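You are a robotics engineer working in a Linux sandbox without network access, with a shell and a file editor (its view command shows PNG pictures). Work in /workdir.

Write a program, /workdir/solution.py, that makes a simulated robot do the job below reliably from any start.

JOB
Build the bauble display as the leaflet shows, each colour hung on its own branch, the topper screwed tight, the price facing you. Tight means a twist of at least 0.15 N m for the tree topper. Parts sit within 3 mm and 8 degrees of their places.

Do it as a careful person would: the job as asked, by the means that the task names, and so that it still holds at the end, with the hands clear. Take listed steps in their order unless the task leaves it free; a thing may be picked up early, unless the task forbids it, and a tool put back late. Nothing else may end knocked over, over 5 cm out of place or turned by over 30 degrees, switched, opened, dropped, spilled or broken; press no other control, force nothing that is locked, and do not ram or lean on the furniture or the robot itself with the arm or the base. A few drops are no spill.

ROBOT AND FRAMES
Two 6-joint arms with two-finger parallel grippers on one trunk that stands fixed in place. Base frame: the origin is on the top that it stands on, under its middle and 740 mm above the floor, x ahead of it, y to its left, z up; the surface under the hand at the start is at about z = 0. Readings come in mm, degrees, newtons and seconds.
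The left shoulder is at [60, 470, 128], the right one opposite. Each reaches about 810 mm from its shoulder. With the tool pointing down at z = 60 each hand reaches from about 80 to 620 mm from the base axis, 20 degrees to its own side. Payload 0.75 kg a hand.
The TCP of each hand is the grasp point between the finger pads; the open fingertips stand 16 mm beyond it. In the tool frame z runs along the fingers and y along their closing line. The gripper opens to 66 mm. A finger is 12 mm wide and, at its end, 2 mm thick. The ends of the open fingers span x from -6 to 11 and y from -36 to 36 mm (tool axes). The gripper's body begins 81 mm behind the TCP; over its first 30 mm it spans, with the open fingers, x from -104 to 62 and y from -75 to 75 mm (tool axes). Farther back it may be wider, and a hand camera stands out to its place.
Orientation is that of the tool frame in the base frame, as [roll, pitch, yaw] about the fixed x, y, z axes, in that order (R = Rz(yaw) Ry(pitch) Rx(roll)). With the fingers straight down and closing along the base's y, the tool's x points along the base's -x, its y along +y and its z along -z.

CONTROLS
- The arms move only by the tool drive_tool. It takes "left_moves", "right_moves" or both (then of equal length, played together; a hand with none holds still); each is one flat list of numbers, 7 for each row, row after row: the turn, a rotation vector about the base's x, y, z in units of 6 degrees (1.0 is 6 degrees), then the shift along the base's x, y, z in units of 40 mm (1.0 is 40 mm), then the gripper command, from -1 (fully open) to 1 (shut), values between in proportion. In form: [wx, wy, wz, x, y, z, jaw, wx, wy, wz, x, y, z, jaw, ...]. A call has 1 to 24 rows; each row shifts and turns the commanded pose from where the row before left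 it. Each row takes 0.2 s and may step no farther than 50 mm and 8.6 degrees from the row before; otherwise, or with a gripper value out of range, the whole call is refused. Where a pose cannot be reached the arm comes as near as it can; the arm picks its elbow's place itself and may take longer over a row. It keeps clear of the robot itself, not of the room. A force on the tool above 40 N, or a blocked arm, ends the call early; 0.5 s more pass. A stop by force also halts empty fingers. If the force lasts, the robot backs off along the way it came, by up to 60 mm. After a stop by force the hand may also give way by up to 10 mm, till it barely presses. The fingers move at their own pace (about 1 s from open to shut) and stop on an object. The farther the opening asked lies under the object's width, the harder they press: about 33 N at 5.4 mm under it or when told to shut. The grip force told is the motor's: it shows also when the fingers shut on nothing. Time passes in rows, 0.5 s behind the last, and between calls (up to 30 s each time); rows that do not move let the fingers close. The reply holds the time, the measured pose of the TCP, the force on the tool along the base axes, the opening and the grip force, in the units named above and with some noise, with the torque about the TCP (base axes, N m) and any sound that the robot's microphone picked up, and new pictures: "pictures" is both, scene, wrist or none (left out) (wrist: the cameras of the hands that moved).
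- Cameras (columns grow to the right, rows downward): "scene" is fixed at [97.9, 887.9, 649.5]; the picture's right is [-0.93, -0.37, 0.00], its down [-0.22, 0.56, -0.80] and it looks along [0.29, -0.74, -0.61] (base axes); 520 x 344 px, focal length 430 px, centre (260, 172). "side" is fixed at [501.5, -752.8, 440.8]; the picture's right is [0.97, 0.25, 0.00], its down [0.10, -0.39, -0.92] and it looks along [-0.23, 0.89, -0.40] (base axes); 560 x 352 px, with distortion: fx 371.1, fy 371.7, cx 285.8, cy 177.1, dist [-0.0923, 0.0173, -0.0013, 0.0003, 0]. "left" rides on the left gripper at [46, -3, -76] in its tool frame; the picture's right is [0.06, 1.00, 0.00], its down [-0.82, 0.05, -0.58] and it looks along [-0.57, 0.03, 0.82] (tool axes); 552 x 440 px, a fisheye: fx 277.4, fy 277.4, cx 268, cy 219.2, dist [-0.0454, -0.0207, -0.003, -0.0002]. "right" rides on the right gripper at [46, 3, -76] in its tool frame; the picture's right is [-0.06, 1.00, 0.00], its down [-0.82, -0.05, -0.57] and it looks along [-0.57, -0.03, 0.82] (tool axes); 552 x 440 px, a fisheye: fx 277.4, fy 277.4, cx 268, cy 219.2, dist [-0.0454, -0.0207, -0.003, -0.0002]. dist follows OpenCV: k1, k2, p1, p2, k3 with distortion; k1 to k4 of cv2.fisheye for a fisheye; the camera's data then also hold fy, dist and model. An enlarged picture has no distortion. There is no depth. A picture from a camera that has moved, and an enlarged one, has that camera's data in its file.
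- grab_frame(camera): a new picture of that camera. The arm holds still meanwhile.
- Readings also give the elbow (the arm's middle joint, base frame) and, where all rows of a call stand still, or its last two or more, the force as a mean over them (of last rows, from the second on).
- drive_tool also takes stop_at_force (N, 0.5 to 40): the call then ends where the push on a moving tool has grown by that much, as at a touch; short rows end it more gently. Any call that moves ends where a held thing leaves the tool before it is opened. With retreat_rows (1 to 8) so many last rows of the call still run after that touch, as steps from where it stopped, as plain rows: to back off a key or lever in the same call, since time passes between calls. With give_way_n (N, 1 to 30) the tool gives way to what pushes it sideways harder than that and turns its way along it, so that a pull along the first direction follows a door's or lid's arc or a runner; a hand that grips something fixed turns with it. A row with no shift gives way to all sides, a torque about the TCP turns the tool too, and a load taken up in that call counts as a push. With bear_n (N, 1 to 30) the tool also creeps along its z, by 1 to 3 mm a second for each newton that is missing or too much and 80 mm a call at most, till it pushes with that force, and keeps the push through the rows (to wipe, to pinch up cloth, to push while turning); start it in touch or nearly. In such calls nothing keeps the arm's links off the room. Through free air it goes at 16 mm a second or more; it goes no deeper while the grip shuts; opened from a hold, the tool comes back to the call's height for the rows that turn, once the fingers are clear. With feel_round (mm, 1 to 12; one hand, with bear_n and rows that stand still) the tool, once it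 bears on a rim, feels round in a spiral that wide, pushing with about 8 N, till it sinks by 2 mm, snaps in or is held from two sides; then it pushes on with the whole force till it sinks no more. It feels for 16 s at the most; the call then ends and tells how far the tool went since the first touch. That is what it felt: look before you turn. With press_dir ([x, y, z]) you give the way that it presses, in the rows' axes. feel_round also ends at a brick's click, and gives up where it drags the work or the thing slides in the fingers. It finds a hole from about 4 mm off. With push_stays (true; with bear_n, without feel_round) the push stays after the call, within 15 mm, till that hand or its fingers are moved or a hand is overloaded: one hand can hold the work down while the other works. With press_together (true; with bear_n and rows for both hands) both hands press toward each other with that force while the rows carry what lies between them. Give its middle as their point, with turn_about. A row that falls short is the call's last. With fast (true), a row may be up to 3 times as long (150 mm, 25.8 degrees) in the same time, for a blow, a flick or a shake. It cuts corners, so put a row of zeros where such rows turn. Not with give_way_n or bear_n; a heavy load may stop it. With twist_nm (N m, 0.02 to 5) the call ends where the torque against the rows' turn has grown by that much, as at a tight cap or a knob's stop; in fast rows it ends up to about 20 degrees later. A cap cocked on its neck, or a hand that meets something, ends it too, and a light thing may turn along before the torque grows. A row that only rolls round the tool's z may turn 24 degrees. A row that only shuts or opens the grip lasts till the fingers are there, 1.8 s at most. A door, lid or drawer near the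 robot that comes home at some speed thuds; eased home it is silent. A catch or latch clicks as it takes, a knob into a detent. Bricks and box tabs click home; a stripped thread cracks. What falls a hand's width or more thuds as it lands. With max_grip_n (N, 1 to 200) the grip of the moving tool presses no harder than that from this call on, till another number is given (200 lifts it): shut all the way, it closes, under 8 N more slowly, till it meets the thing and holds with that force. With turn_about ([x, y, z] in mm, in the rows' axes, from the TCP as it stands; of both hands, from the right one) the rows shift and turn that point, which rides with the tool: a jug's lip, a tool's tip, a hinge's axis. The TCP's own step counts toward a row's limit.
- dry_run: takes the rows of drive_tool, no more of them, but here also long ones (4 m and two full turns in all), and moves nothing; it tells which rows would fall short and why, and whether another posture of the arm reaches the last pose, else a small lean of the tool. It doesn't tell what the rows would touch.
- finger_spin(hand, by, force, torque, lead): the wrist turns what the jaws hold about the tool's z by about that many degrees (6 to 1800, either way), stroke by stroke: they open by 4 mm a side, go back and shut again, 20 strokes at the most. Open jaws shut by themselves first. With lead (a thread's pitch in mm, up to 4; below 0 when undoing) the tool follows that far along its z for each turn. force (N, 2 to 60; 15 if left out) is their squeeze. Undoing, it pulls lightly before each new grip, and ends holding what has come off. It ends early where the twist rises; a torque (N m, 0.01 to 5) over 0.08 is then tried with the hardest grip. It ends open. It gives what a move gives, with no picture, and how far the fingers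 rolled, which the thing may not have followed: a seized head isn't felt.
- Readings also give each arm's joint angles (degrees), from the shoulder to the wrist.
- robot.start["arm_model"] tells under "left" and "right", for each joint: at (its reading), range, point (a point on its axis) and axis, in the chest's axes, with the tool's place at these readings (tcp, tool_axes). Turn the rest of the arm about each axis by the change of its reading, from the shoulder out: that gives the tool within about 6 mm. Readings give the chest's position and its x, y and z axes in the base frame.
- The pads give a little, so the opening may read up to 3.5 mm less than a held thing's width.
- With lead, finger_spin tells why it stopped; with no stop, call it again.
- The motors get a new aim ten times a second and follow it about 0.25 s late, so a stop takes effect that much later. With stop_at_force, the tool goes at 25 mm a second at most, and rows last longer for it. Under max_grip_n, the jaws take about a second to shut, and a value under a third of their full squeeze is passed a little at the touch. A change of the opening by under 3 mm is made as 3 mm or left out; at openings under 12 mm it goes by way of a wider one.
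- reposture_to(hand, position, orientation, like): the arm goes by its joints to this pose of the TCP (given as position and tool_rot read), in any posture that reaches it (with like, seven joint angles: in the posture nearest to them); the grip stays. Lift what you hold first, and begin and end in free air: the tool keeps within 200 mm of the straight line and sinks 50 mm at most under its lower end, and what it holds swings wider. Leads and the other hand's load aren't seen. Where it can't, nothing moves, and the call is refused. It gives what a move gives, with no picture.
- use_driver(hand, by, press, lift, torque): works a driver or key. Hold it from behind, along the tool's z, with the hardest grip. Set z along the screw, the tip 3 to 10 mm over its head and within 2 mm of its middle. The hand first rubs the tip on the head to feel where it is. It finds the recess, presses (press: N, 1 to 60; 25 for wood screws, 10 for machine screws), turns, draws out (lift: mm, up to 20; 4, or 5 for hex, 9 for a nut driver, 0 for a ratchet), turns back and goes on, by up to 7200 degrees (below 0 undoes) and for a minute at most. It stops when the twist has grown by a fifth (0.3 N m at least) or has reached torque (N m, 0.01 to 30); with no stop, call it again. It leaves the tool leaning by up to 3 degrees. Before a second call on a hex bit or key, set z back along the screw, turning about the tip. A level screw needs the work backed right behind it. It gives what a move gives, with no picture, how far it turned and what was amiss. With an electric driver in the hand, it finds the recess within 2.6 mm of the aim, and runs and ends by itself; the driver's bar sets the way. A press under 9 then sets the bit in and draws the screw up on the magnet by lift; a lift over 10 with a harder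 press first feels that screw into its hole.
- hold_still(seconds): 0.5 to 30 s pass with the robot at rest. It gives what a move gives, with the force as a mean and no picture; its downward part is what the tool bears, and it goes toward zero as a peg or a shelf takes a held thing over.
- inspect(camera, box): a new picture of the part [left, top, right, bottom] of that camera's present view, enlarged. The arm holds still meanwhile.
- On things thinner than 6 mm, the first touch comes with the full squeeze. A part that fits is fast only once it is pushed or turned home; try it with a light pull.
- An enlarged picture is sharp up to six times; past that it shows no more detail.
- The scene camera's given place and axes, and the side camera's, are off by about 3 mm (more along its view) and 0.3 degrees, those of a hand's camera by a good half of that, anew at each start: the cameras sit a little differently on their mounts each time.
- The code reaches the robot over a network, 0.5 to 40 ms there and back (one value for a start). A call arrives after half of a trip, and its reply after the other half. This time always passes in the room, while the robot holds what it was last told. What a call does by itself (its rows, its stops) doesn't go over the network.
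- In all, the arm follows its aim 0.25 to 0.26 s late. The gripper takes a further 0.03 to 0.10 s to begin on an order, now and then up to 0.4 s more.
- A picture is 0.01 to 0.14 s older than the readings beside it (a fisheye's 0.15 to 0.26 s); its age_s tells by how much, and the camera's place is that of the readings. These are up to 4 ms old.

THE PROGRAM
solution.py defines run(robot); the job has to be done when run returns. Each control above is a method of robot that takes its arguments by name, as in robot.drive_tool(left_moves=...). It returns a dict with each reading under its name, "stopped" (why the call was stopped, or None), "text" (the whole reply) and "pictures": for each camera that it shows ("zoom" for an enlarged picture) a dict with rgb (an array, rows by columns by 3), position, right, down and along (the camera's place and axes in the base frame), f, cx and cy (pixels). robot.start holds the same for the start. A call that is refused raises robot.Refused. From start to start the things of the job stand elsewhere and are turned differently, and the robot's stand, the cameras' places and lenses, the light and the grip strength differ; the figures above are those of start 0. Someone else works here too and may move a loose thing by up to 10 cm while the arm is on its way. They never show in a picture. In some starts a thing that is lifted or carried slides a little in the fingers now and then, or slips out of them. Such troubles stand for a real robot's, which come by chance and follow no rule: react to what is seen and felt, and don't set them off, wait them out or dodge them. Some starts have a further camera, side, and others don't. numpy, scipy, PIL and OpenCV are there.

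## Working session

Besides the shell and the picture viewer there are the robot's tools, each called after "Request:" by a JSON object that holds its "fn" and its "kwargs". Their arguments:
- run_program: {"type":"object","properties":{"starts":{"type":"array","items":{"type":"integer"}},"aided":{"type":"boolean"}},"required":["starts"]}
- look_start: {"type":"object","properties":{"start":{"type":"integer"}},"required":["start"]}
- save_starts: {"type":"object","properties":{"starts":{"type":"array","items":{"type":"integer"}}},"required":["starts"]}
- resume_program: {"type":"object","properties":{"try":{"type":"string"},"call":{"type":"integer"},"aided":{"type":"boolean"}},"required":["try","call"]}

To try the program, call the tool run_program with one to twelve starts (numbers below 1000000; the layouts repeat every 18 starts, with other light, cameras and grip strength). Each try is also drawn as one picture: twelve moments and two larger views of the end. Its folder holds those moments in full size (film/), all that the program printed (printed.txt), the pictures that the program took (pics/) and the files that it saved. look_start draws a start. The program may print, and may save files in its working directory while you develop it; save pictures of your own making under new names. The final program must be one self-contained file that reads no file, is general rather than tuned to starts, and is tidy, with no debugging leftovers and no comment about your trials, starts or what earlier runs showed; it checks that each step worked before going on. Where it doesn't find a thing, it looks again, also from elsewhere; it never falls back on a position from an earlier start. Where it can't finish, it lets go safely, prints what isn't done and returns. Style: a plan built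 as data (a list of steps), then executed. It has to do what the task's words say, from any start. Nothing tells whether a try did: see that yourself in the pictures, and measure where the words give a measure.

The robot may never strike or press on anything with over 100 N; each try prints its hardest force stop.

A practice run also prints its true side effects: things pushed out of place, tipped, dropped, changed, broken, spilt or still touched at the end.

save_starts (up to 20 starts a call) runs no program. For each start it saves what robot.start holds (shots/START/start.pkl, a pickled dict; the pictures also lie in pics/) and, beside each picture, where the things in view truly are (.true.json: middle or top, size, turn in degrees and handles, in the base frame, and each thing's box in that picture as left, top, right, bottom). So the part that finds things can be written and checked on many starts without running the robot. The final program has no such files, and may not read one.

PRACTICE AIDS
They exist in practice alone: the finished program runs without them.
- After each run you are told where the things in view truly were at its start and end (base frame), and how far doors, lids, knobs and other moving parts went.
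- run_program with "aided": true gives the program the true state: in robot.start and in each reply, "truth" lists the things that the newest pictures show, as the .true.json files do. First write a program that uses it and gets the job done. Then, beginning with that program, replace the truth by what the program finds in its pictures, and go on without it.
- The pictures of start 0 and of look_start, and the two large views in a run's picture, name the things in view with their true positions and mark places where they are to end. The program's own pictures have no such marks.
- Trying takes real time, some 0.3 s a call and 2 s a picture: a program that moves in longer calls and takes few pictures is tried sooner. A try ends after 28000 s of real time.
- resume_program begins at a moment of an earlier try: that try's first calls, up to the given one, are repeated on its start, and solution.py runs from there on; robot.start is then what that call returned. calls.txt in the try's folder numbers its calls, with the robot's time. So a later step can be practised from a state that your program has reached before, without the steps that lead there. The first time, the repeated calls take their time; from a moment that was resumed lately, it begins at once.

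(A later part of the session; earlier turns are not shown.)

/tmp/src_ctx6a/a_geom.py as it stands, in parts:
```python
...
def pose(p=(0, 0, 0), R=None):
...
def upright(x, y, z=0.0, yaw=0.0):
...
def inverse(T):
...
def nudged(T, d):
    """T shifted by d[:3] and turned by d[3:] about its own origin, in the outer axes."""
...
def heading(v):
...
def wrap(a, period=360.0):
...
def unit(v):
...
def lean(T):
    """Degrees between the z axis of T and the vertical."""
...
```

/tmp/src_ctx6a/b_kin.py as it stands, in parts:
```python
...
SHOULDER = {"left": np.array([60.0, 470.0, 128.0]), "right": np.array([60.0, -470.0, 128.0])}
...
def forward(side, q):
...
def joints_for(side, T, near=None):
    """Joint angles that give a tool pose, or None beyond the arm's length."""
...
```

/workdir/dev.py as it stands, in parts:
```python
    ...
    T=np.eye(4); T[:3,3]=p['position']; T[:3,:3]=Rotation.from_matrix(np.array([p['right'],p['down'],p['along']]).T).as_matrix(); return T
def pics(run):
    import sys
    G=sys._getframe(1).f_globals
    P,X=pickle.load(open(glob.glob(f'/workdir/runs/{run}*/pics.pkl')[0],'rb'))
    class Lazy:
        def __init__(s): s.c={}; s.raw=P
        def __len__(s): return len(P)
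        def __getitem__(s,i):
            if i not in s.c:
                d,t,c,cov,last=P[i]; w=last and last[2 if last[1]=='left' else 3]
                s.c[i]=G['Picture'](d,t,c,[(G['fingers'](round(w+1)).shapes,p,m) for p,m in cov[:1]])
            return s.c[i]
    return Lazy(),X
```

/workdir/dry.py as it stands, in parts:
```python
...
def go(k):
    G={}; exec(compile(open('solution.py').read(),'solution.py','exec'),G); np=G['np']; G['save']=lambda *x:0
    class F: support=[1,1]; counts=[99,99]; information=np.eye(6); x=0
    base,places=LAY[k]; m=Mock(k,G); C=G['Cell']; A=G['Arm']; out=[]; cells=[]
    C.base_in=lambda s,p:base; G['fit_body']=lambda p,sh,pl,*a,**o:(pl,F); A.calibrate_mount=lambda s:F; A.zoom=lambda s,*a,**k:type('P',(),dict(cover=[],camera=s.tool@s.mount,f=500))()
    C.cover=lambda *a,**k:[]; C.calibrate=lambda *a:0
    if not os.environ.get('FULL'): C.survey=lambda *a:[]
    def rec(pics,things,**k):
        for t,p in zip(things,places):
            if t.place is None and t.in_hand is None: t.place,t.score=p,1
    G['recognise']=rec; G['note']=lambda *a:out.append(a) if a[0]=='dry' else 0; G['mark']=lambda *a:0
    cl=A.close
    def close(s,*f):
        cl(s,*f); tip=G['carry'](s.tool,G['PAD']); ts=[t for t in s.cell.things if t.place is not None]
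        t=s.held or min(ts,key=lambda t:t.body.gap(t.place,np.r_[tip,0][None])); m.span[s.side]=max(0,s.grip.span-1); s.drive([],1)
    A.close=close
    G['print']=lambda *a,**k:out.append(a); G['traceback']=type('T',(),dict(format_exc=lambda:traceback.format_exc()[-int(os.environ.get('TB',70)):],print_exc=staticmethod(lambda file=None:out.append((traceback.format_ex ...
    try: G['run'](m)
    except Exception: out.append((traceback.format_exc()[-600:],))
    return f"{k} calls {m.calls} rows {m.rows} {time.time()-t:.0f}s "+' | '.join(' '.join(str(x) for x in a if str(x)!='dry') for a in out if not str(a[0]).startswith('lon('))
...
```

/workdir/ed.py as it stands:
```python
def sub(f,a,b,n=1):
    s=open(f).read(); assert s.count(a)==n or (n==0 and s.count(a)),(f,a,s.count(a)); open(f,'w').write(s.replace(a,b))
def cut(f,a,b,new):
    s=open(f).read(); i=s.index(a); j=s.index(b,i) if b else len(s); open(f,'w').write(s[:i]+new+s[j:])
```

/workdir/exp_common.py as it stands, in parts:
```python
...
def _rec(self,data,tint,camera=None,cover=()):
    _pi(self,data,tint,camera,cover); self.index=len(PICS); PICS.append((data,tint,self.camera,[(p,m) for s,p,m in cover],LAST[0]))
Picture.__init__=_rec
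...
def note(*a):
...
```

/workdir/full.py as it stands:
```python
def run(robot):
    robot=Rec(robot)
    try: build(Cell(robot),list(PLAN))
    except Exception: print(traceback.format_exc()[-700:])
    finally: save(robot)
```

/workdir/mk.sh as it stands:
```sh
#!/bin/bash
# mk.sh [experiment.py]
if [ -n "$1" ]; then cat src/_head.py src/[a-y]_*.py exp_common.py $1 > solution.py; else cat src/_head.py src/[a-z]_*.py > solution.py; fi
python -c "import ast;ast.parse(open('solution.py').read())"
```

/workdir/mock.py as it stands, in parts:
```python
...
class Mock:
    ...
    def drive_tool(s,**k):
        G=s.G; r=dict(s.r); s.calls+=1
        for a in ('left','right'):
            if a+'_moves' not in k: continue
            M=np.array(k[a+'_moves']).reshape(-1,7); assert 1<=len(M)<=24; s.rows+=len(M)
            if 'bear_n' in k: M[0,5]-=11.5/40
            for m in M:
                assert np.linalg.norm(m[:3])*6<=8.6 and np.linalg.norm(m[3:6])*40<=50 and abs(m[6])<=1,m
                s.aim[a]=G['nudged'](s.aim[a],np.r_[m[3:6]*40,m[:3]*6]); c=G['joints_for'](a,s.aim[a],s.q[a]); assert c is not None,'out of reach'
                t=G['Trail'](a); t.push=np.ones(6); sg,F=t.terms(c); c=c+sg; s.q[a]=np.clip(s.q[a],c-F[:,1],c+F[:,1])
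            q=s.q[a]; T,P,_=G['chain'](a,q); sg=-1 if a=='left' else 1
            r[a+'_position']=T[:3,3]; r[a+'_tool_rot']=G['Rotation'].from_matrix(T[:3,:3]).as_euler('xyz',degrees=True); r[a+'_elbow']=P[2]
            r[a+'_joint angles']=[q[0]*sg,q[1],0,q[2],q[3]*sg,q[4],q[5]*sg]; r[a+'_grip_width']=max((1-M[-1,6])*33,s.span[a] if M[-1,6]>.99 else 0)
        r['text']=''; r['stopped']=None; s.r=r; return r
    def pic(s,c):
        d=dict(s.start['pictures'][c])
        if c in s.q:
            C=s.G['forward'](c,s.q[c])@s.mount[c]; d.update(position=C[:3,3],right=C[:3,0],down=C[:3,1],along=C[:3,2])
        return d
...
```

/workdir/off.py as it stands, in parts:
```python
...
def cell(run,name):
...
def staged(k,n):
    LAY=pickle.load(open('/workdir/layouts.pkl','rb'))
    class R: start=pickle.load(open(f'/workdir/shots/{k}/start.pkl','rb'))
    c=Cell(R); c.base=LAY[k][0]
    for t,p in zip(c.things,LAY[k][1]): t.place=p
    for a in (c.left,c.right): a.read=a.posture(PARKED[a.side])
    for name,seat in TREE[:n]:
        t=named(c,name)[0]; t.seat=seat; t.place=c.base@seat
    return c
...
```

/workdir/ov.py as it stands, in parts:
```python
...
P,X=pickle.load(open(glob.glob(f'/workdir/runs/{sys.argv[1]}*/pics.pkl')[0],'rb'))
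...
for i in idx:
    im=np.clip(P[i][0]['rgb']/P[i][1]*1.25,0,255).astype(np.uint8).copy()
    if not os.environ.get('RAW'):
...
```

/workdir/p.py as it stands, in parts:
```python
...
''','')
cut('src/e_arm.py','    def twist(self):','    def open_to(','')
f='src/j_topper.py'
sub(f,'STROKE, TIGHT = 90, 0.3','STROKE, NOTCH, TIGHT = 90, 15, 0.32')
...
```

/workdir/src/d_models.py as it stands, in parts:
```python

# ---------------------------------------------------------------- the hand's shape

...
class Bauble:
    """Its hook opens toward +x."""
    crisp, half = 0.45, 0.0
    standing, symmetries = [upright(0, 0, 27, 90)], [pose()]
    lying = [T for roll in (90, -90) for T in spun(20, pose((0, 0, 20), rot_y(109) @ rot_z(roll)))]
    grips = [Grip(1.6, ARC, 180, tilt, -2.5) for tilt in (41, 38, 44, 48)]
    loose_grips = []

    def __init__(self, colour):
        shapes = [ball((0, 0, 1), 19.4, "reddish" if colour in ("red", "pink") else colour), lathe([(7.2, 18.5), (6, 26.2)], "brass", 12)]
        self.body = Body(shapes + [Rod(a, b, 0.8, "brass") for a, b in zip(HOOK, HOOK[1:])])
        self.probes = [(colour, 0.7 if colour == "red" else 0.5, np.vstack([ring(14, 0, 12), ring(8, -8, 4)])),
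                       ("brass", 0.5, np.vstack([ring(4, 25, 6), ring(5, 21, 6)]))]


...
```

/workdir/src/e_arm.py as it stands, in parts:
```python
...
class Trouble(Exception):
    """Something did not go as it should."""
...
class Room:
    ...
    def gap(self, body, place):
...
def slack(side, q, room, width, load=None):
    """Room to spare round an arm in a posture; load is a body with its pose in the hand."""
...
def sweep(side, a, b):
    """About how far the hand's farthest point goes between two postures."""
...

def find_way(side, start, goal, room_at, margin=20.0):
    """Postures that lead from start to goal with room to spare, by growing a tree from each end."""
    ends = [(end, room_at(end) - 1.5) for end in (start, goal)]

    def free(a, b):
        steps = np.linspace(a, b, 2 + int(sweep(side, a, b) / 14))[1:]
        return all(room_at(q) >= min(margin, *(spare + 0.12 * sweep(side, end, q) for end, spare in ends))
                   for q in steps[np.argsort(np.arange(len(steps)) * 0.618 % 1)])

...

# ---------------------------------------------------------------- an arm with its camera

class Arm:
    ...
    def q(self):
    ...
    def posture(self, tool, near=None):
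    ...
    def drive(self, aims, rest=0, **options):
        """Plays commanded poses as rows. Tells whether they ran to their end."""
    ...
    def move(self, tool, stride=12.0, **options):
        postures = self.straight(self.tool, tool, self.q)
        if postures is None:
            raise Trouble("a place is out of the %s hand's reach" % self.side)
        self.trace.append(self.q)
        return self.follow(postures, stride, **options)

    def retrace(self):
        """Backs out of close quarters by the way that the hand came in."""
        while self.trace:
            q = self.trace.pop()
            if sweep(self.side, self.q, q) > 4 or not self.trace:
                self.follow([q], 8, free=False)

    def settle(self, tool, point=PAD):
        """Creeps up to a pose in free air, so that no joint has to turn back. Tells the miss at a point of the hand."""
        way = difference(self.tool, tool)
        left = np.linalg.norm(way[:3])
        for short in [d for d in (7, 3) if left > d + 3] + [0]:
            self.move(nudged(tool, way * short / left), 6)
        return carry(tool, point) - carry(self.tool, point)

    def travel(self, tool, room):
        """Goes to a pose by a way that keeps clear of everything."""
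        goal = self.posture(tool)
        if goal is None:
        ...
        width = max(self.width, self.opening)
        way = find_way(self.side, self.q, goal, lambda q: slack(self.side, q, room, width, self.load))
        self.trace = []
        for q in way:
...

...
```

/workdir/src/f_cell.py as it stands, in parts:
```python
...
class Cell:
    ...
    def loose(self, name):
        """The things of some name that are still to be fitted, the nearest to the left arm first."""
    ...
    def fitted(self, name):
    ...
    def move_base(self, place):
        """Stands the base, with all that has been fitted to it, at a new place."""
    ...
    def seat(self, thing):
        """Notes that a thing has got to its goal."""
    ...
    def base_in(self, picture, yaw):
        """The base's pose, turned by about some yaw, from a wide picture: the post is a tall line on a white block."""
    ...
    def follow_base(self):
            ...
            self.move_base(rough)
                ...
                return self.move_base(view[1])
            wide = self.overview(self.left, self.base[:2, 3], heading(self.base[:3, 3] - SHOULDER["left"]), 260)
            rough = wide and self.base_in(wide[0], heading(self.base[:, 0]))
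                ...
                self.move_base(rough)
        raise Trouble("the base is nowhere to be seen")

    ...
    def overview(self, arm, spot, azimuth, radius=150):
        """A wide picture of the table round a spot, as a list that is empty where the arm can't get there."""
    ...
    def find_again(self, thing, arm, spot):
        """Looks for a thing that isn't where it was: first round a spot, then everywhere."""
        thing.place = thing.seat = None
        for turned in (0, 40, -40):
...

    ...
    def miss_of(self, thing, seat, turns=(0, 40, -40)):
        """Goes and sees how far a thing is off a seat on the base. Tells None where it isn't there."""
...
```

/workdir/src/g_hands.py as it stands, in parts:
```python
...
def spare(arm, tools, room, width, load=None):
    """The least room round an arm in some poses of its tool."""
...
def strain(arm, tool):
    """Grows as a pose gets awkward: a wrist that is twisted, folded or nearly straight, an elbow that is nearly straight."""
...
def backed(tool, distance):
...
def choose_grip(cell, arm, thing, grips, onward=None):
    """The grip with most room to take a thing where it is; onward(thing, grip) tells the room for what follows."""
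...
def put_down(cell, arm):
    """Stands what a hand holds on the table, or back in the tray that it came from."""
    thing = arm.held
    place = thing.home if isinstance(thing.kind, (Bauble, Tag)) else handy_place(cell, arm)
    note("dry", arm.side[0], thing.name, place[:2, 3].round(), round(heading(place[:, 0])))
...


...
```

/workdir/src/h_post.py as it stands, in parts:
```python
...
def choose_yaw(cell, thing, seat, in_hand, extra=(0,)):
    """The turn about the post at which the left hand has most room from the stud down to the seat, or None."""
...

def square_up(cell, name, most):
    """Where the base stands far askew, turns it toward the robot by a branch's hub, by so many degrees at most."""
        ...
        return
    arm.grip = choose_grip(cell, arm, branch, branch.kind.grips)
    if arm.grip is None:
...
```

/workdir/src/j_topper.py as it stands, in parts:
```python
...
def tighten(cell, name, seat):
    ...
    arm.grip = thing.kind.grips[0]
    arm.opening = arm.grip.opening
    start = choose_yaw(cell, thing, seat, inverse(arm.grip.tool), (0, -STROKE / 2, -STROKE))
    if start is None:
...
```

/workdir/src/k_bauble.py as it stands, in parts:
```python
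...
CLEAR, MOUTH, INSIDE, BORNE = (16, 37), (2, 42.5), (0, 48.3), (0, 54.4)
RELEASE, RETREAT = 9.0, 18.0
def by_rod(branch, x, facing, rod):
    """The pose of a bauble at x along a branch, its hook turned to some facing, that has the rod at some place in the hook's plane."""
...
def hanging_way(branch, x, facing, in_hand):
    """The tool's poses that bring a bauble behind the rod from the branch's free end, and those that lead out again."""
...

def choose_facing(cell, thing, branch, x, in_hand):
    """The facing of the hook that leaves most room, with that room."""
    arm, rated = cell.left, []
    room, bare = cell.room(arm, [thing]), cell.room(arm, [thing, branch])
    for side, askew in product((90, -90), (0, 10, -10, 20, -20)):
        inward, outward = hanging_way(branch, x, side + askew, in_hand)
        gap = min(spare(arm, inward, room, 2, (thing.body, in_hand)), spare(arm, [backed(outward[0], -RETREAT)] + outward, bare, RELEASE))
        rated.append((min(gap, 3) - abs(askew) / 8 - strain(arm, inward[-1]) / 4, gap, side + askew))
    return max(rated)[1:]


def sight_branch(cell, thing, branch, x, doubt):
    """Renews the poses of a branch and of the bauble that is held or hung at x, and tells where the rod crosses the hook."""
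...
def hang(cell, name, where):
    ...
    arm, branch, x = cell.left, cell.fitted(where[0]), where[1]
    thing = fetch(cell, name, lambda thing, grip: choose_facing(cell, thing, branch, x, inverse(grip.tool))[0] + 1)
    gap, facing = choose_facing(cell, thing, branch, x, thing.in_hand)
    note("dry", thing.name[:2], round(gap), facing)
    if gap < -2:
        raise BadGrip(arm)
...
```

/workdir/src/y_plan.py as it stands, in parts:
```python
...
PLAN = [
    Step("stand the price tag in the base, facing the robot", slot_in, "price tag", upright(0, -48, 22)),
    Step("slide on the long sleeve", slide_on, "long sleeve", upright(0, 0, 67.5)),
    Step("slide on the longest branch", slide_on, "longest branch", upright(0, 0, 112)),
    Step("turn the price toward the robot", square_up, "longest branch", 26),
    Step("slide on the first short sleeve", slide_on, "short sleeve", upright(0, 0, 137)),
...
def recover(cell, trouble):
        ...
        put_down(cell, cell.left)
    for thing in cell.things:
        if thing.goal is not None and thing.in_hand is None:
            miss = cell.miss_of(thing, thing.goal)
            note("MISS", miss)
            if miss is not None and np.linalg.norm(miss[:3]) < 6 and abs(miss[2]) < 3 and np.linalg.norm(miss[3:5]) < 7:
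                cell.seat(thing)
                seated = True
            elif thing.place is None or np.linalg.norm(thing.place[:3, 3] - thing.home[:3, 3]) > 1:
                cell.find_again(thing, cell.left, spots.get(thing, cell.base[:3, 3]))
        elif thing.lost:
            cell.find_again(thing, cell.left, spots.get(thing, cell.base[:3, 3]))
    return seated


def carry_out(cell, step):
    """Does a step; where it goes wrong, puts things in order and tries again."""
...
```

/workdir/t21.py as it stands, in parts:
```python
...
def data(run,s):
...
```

```bash
cd /workdir && export OMP_NUM_THREADS=1 OPENBLAS_NUM_THREADS=1 && python - <<'E'
from ed import *
sub('src/e_arm.py','self.trace.append(self.q)','self.trace.append(self.tool)')
cut('src/e_arm.py','        while self.trace:','    def settle','''        for tool in self.trace[::-1]:
            self.move(tool, 8, free=False)
        self.trace = []

''')
sub('src/g_hands.py','''    thing = arm.held
    place = thing.home if''','''    thing, arm.held.goal = arm.held, None
    place = thing.home if''')
cut('src/y_plan.py','    for thing in cell.things:\n        if thing.goal','def carry_out','''    for thing in cell.things:
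        if thing.in_hand is None and (thing.lost or thing.goal is not None):
            miss = None if thing.goal is None else cell.miss_of(thing, thing.goal)
            note("MISS", miss)
            if miss is not None and np.linalg.norm(miss[:2]) < 6 and abs(miss[2]) < 3 and np.linalg.norm(miss[3:5]) < 7:
                cell.seat(thing)
                seated = True
            else:
                cell.find_again(thing, cell.left, spots.get(thing, cell.base[:3, 3]))
    return seated


''')
sub('src/f_cell.py','thing.place = thing.seat = None','thing.place = thing.seat = thing.goal = None')
cut('src/f_cell.py','            wide = self.overview(self.left','        raise Trouble("the base is nowhere','''            for picture in self.overview(self.left, self.base[:2, 3], heading(self.base[:3, 3] - SHOULDER["left"]) + turned, 260):
                rough = self.base_in(picture, heading(self.base[:, 0]))
                self.move_base(self.base if rough is None else rough)
''')
sub('mock.py',"        r['text']=''","        r['left_ft_torque']=[0,0,0.5*(r['left_grip_width']<34)]; r['text']=''")
sub('mock.py',"    def pic(s,c):","    def hold_still(s,seconds): return dict(s.r)\n    def pic(s,c):")
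sub('dry.py',"C.base_in=lambda s,p:base;","C.base_in=lambda s,p,y:base if s.base is None else None;")
sub('dry.py',"t.place,t.score=p,1","t.place=p")
sub('dry.py',"s.grip.span-1); s.drive([],1)","s.grip.span-1); s.drive([],1); s.pinch=s.width")
sub('dry.py',"    cl=A.close","    G['topper_gap']=lambda c,t:(setattr(t,'place',c.base@G['pose']((0,0,269))),0)[1]\n    cl=A.close")
sub('dry.py',"t=s.held or min(ts,key=lambda t:t.body.gap(t.place,np.r_[tip,0][None])); ","")
E
./mk.sh full.py; TB=400 timeout 550 python dry.py 0 16 13 7
```

```text
0 calls 580 rows 2821 50s r longest branch [ 170. -200.] 80 | r long branch [ 260. -200.] 120 | r topper [350. -20.] -20 | re 6 70 | re 6 110 | re 6 90 | re 6 90 | go 6 -90 | go 6 -90 | bl 6 -90 | bl 6 -90 | pi 6 90 | pi 6 90
16 calls 343 rows 1764 26s r longest branch [ 230. -200.] 120 | r long branch [ 260. -200.] 120 | r short branch [ 320. -200.] 120 | r shortest branch [ 320. -200.] 100 | screw the topper tight: a place is out of the left hand's reach | screw the topper tight: a place is out of the left hand's reach | screw the topper tight: a place is out of the left hand's reach | screw the topper tight: a place is out of the left hand's reach | screw the topper tight: a place is out of the left hand's reach | Stopped: it has gone wrong too often | Not done: screw the topper tight
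13 calls 297 rows 1484 18s r longest branch [ 170. -200.] 80 | r long branch [ 170. -200.] 80 | screw the topper tight: a place is out of the left hand's reach | screw the topper tight: a place is out of the left hand's reach | screw the topper tight: a place is out of the left hand's reach | screw the topper tight: a place is out of the left hand's reach | screw the topper tight: a place is out of the left hand's reach | Stopped: it has gone wrong too often | Not done: screw the topper tight
7 calls 318 rows 1620 24s r longest branch [ 170. -200.] 80 | r long branch [ 170. -200.] 80 | r short branch [ 290. -200.] 120 | screw the topper tight: a place is out of the left hand's reach | screw the topper tight: a place is out of the left hand's reach | screw the topper tight: a place is out of the left hand's reach | screw the topper tight: a place is out of the left hand's reach | screw the topper tight: a place is out of the left hand's reach | Stopped: it has gone wrong too often | Not done: screw the topper tight
```

```bash
cd /workdir && export OMP_NUM_THREADS=1 OPENBLAS_NUM_THREADS=1 && cat > t36.py <<'E'
from off import *
for k in range(18):
    c=staged(k,10); t=c.fitted('topper'); a=c.left; a.grip=t.kind.grips[0]
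    s=choose_yaw(c,t,t.seat,inverse(a.grip.tool),(0,-45,-90))
    out=[]
    for m in (0,-45,-90):
        T=t.place@upright(0,0,0,s+m)@a.grip.tool
        out.append([None if q is None else round(q[2]) for q in (joints_for('left',backed(T,b)) for b in (0,30,45,60))])
    print(k,c.base[:2,3],round(np.linalg.norm(c.base[:2,3]-SHOULDER['left'][:2])),round(wrap(s+heading(c.base[:,0])-heading(c.base[:3,3]-SHOULDER['left']))),out)
E
python t36.py
```

```text
0 [373. 154.] 445 43 [[77, 73, 71, 68], [86, 83, 82, 80], [76, 71, 69, 66]]
1 [353. 125.] 453 45 [[74, 70, 68, 65], [84, 81, 80, 78], [74, 70, 68, 65]]
2 [393. 161.] 454 46 [[73, 69, 67, 64], [83, 81, 80, 78], [74, 70, 68, 65]]
3 [390. 156.] 456 49 [[72, 67, 65, 62], [83, 81, 79, 78], [75, 71, 69, 66]]
4 [418. 134.] 491 43 [[64, 60, 57, 54], [74, 72, 71, 69], [62, 57, 55, 51]]
5 [382. 138.] 463 41 [[73, 69, 67, 65], [81, 79, 78, 76], [70, 65, 62, 60]]
6 [402. 157.] 464 41 [[73, 69, 67, 64], [81, 79, 77, 76], [70, 65, 63, 60]]
7 [366. 107.] 475 47 [[67, 63, 60, 57], [78, 76, 75, 73], [69, 65, 62, 60]]
8 [395. 146.] 466 46 [[70, 66, 63, 61], [81, 78, 77, 75], [71, 67, 65, 62]]
9 [356. 136.] 446 44 [[76, 72, 70, 67], [85, 83, 81, 80], [76, 72, 69, 66]]
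10 [368. 155.] 441 42 [[79, 75, 73, 70], [86, 84, 82, 81], [76, 72, 69, 66]]
11 [350. 154.] 429 43 [[81, 77, 74, 72], [89, 86, 85, 83], [80, 75, 73, 70]]
12 [406. 134.] 482 44 [[66, 62, 59, 57], [77, 74, 73, 71], [65, 61, 58, 55]]
13 [406. 141.] 477 42 [[69, 65, 63, 60], [78, 75, 74, 73], [66, 61, 58, 55]]
14 [359. 119.] 461 50 [[70, 65, 63, 60], [82, 79, 78, 76], [74, 70, 68, 65]]
15 [388.  99.] 495 49 [[60, 55, 52, 48], [73, 71, 70, 68], [63, 59, 57, 54]]
16 [375. 151.] 448 47 [[74, 70, 68, 65], [85, 82, 81, 79], [76, 72, 70, 68]]
17 [386. 141.] 463 42 [[73, 69, 66, 64], [81, 79, 77, 76], [70, 66, 63, 60]]
```

```bash
cd /workdir && export OMP_NUM_THREADS=1 OPENBLAS_NUM_THREADS=1 && python - <<'E'
from ed import *
sub('src/j_topper.py','''    arm.opening = arm.grip.opening
    start =''','''    arm.opening, thing.place = arm.grip.opening, cell.base @ pose(thing.seat[:3, 3])
    start =''')
E
./mk.sh full.py; TB=400 timeout 570 python dry.py | sed 's/r longest branch/L1/; s/r long branch/L2/; s/r short branch/L3/; s/r shortest branch/L4/'
```

```text
0 calls 580 rows 2801 55s L1 [ 170. -200.] 80 | L2 [ 260. -200.] 120 | r topper [350. -20.] -20 | re 6 70 | re 6 110 | re 6 90 | re 6 90 | go 6 -90 | go 6 -90 | bl 6 -90 | bl 6 -90 | pi 6 90 | pi 6 90
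1 calls 575 rows 2744 51s L1 [ 170. -200.] 60 | L2 [ 290. -200.] 120 | L3 [ 320. -200.] 120 | L4 [ 320. -200.] 120 | re 6 70 | re 6 110 | re 6 90 | re 6 90 | go 6 -90 | go 6 -90 | bl 6 90 | bl 6 90 | pi 6 -90 | pi 6 -90
2 calls 580 rows 2728 52s L1 [ 170. -170.] 80 | L2 [ 320. -200.] 120 | L3 [ 320. -200.] 120 | L4 [ 320. -200.] 120 | re 6 70 | re 6 110 | re 6 90 | re 6 90 | go 6 -90 | go 6 -90 | bl 6 90 | bl 6 90 | pi 6 -90 | pi 6 -90
3 calls 563 rows 2658 43s L1 [ 170. -170.] 80 | L2 [ 170. -170.] 80 | L4 [ 320. -200.] -60 | re 6 70 | re 6 110 | re 6 90 | re 6 90 | go 6 -90 | go 6 -90 | bl 6 -90 | bl 6 -90 | pi 6 90 | pi 6 90
4 calls 463 rows 2303 108s L1 [ 170. -200.] 80 | L2 [ 290. -200.] 120 | re 6 70 | re 6 110 | re 6 90 | re 6 90 | go 6 -90 | go 6 -90 | hang a gold bauble on the long branch, 98 mm from the post: no free way for the left hand | go 6 -90 | hang a gold bauble on the long branch, 98 mm from the post: no free way for the left hand | go 6 -90 | hang a gold bauble on the long branch, 98 mm from the post: no free way for the left hand | go 6 -90 | hang a gold bauble on the long branch, 98 mm from the post: no free way for the left hand | go 6 -90 | hang a gold bauble on the long branch, 98 mm from the post: no free way for the left hand | Stopped: it has gone wrong too often | l gold bauble [290. 338.] 92 | Not done: hang a gold bauble on the long branch, 98 mm from the post
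5 calls 596 rows 2896 46s L1 [ 170. -110.] -100 | L2 [ 290. -200.] 120 | L3 [ 320. -200.] 120 | L4 [ 320. -200.] 120 | re 2 -90 | re 6 -110 | re 6 -90 | re 6 -90 | go 6 -90 | go 6 -90 | bl 6 90 | bl 6 90 | pi 6 -90 | pi 6 -90
6 calls 570 rows 2764 45s L1 [200. 100.] 160 | L2 [ 260. -200.] 120 | L4 [ 380. -170.] 120 | re 6 70 | re 2 90 | re 6 90 | re 6 90 | go 6 -90 | go 6 -90 | bl 6 -90 | bl 6 -90 | pi 6 -90 | pi 6 -90
7 calls 576 rows 2748 50s L1 [ 170. -200.] 80 | L2 [ 170. -200.] 80 | L3 [ 290. -200.] 120 | re 6 70 | re 2 90 | re 6 90 | re 6 90 | go 6 -90 | go 6 -90 | bl 6 90 | bl 6 90 | pi 6 90 | pi 6 90
8 calls 573 rows 2772 42s L1 [ 170. -170.] 60 | L2 [ 290. -200.] 120 | L3 [ 320. -200.] 120 | re 6 70 | re 2 90 | re 6 90 | re 6 90 | go 6 -90 | go 6 -90 | bl 6 90 | bl 6 90 | pi 6 -90 | pi 6 -90
9 calls 567 rows 2671 50s L1 [ 170. -110.] 60 | L2 [ 260. -200.] 120 | L4 [ 320. -200.] 120 | re 6 70 | re 6 110 | re 6 90 | re 6 90 | go 6 -90 | go 6 -90 | bl 6 -90 | bl 6 -90 | pi 6 -90 | pi 6 -90
10 calls 556 rows 2707 50s L1 [ 170. -140.] 60 | L2 [ 290. -200.] 120 | re 6 70 | re 6 110 | re 6 90 | re 6 90 | go 6 -90 | go 6 -90 | bl 6 -90 | bl 6 -90 | pi 6 90 | pi 6 90
11 calls 550 rows 2586 42s L1 [ 170. -170.] 80 | L2 [ 260. -200.] 120 | re 6 70 | re 6 110 | re 6 90 | re 6 90 | go 6 -90 | go 6 -90 | bl 6 -90 | bl 6 -90 | pi 6 -90 | pi 6 -90
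12 calls 578 rows 2761 44s L1 [ 170. -200.] 80 | L2 [ 290. -200.] 120 | L3 [ 320. -200.] 120 | re 6 70 | re 6 110 | re 6 90 | re 6 90 | go 6 -90 | go 6 -90 | bl 6 90 | bl 6 90 | pi 6 -90 | pi 6 -90
13 calls 345 rows 1787 23s L1 [ 170. -200.] 80 | L2 [ 170. -200.] 80 | re 6 70 | hang a red bauble on the longest branch, 65 mm from the post: there is no room to take the red bauble | hang a red bauble on the longest branch, 65 mm from the post: there is no room to take the red bauble | hang a red bauble on the longest branch, 65 mm from the post: there is no room to take the red bauble | hang a red bauble on the longest branch, 65 mm from the post: there is no room to take the red bauble | hang a red bauble on the longest branch, 65 mm from the post: there is no room to take the red bauble | Stopped: it has gone wrong too often | Not done: hang a red bauble on the longest branch, 65 mm from the post
14 calls 578 rows 2706 48s L1 [ 170. -110.] 40 | L2 [ 170. -200.] 80 | L4 [ 320. -200.] -60 | re 6 70 | re 6 110 | re 6 90 | re 6 90 | go 6 -90 | go 6 -90 | bl 6 -90 | bl 6 -90 | pi 6 90 | pi 6 90
15 calls 576 rows 2709 46s L1 [ 170. -170.] 80 | L2 [ 170. -170.] 80 | L3 [ 320. -200.] 120 | L4 [ 320. -200.] 120 | re 6 70 | re 2 90 | re 6 90 | re 6 90 | go 6 -90 | go 6 -90 | bl 6 90 | bl 6 90 | pi 6 -90 | pi 6 -90
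16 calls 588 rows 2812 47s L1 [ 230. -200.] 120 | L2 [ 260. -200.] 120 | L3 [ 320. -200.] 120 | L4 [ 320. -200.] 100 | re 6 70 | re 6 110 | re 6 90 | re 6 90 | go 6 -90 | go 6 -90 | bl 6 90 | bl 6 90 | pi 6 -90 | pi 6 -90
17 calls 564 rows 2617 48s L1 [200. -50.] 20 | L2 [ 260. -200.] 120 | L4 [350. -80.] 0 | re 6 70 | re 6 110 | re 6 90 | re 6 90 | go 6 -90 | go 6 -90 | bl 6 -90 | bl 6 -90 | pi 6 90 | pi 6 90
```

```bash
cd /workdir && export OMP_NUM_THREADS=1 OPENBLAS_NUM_THREADS=1 && python - <<'E'
from ed import *
cut('src/e_arm.py','def find_way','# ------------------------------------------------------------'+'---- an arm','''def find_way(side, start, goal, room_at, margin, growth):
    """Postures that lead from start to goal, found by growing a tree from each end, or None.

    The room to spare has to grow with the distance from the ends, up to a margin.
    """
    ends = [(end, room_at(end) - 1.5) for end in (start, goal)]

    def free(a, b):
        steps = np.linspace(a, b, 2 + int(sweep(side, a, b) / 14))[1:]
        return all(room_at(q) >= min(margin, *(spare + growth * sweep(side, end, q) for end, spare in ends))
                   for q in steps[np.argsort(np.arange(len(steps)) * 0.618 % 1)])

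    def branch(tree, q):
        for way in sorted(tree, key=lambda way: np.abs(way[-1] - q) @ [6, 6, 6, 3, 3, 2])[:2]:
            if free(way[-1], q):
                return way + [q]

    if free(start, goal):
        return [goal]
    dice, trees = np.random.default_rng(0), ([[start]], [[goal]])
    for k in range(700):
        near, size = start + (goal - start) * dice.choice([0, 1, dice.random()]), 0.3 + dice.random() * min(3, k / 25)
        tool = forward(side, near)
        drift = 25 * unit(SHOULDER[side] - tool[:3, 3]) + [0, 0, 35]
        q = joints_for(side, nudged(tool, size * dice.normal([*drift, 0, 0, 0], [40, 40, 40, 8, 8, 8])), near)
        if q is None or room_at(q) < margin / 2:
            continue
        ways = [branch(tree, q) for tree in trees]
        if all(ways):
            way = ways[0] + ways[1][-2::-1]
            for i in range(len(way) - 2, 0, -1):
                if free(way[i - 1], way[i + 1]):
                    del way[i]
            return way[1:]
        for tree, way in zip(trees, ways):
            if way:
                tree.append(way)


''')
sub('src/e_arm.py','''        way = find_way(self.side, self.q, goal, lambda q: slack(self.side, q, room, width, self.load))
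''','''        for margin, growth in ((20, 0.12), (14, 0.05), (8, 0.02)):
            way = find_way(self.side, self.q, goal, lambda q: slack(self.side, q, room, width, self.load), margin, growth)
            if way:
                break
        else:
            raise Trouble("there is no free way for the %s hand" % self.side)
        if margin < 20: note("TIGHT WAY", margin)
''')
sub('src/d_models.py','for tilt in (41, 38, 44, 48)]','for tilt in (41, 38, 44, 48, 53)]')
cut('src/k_bauble.py','def choose_facing','def sight_branch','''def choose_facing(cell, thing, branch, x, in_hand):
    """The best facing of the hook, after its rating, which is over 1 where the hand has room."""
    arm, rated = cell.left, []
    room, bare = cell.room(arm, [thing]), cell.room(arm, [thing, branch])
    for side, askew in product((90, -90), (0, 10, -10, 20, -20)):
        inward, outward = hanging_way(branch, x, side + askew, in_hand)
        gap = min(spare(arm, inward, room, 2, (thing.body, in_hand)), spare(arm, [backed(outward[0], -RETREAT)] + outward, bare, RELEASE))
        rated.append((1 + min(gap + 1, 5) * 2 / (1 + abs(askew) / 15 + strain(arm, inward[0]) / 8) if gap > -20 else -1, side + askew))
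    return max(rated)


''')
sub('src/k_bauble.py','inverse(grip.tool))[0] + 1)','inverse(grip.tool))[0])')
sub('src/k_bauble.py','''    gap, facing = choose_facing(cell, thing, branch, x, thing.in_hand)
    note("dry", thing.name[:2], round(gap), facing)
    if gap < -2:''','''    rating, facing = choose_facing(cell, thing, branch, x, thing.in_hand)
    note("dry", thing.name[:2], round(rating), facing)
    if rating < 0:''')
E
cat > t33.py <<'E'
from off import *
import time
from multiprocessing import Pool
def go(a):
    k,xy,yaw=a
    c=staged(k,10); out=[]; t0=time.time()
    if xy is not None: c.move_base(upright(*xy,0,yaw))
    else: c.move_base(c.base@upright(0,0,0,yaw))
    for s in PLAN[12:]:
        n,(b,x)=s.part,s.where; br=c.fitted(b)
        for t in c.loose(n):
            g=choose_grip(c,c.left,t,t.kind.grips,lambda th,grip: choose_facing(c,t,br,x,inverse(grip.tool))[0])
            if g: break
        if g is None: out.append('NOGRIP'); g=t.kind.grips[0]; f=90
        else:
            r,f=choose_facing(c,t,br,x,inverse(g.tool)); w=hanging_way(br,x,f,inverse(g.tool))[0][0]
            out.append('%d:%.0f/%d/%d'%(round(180-lean(g.tool)),r,abs(f)-90,c.left.posture(w)[2]))
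        t.place=by_rod(br,x,f,BORNE); t.seat=inverse(c.base)@t.place
    return ' '.join(map(str,[k,c.base[:2,3].round(),round(heading(c.base[:,0])),*out[:6],out[8],out[9] if 'NOGRIP' not in out[6:] else 'NOGRIP']))
if __name__=='__main__':
    A=eval(sys.argv[1])
    for r in Pool(2).imap(go,A): print(r,flush=True)
E
./mk.sh full.py; python t33.py "[(k,None,0) for k in (0,4,7,13,15,16)]+[(4,(x,y),w) for x,y in ((420,100),(420,135)) for w in (-110,-100,-90,-80,-70)]"
```

```text
0 [373. 154.] -82 41:7/0/58 41:7/0/132 41:10/0/58 41:9/0/132 41:10/0/77 41:10/0/122 38:10/0/68 38:10/0/97
4 [418. 134.] -90 41:7/0/51 41:7/0/123 41:10/0/51 41:9/0/123 44:10/0/51 41:10/0/114 48:9/0/53 38:10/0/87
7 [366. 107.] -83 41:5/0/35 41:7/0/126 53:8/0/46 41:9/0/126 41:10/0/71 41:10/0/115 38:10/0/61 38:10/0/91
13 [406. 141.] -72 NOGRIP 41:6/0/125 53:6/0/33 41:9/0/125 41:10/0/75 41:10/0/114 38:10/0/64 38:10/0/90
15 [388.  99.] -90 41:5/0/39 41:7/0/123 53:9/0/51 41:9/0/123 41:10/0/54 41:10/0/113 44:10/0/53 38:10/0/86
16 [375. 151.] -128 41:7/0/103 41:7/0/115 41:10/0/103 41:10/0/115 41:2/10/29 41:9/0/112 53:5/10/43 38:9/0/83
4 [420. 100.] -110 41:7/0/66 41:7/0/112 41:10/0/66 41:10/0/112 NOGRIP 41:9/0/106 53:5/20/48 38:10/0/76
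4 [420. 100.] -100 41:7/0/52 41:7/0/116 41:10/0/52 41:10/0/116 41:2/10/29 41:10/0/108 53:6/0/34 38:10/0/79
4 [420. 100.] -90 41:4/0/29 41:7/0/118 53:8/0/45 41:9/0/118 48:9/0/47 41:10/0/108 53:9/0/52 38:10/0/81
4 [420. 100.] -80 NOGRIP 41:7/0/118 53:5/10/40 41:9/0/118 41:10/0/55 41:10/0/107 44:10/0/53 38:10/0/82
4 [420. 100.] -70 NOGRIP 41:6/0/116 NOGRIP 41:9/0/116 41:10/0/68 41:10/0/104 38:10/0/54 NOGRIP
4 [420. 135.] -110 41:7/0/78 41:7/0/116 41:10/0/78 38:10/0/113 44:2/10/25 41:9/0/110 53:6/10/42 38:10/0/81
4 [420. 135.] -100 41:7/0/66 41:7/0/120 41:10/0/66 41:10/0/120 41:3/0/24 41:9/0/113 53:8/0/44 38:10/0/84
4 [420. 135.] -90 41:7/0/51 41:7/0/123 41:10/0/51 41:9/0/123 44:10/0/50 41:10/0/114 48:9/0/52 38:10/0/87
4 [420. 135.] -80 41:4/0/30 41:7/0/123 53:8/0/44 41:9/0/123 41:10/0/61 41:10/0/113 38:10/0/51 38:10/0/87
4 [420. 135.] -70 NOGRIP 41:6/0/122 53:5/10/41 41:9/0/122 41:10/0/73 41:10/0/110 38:10/0/61 38:10/0/87
```

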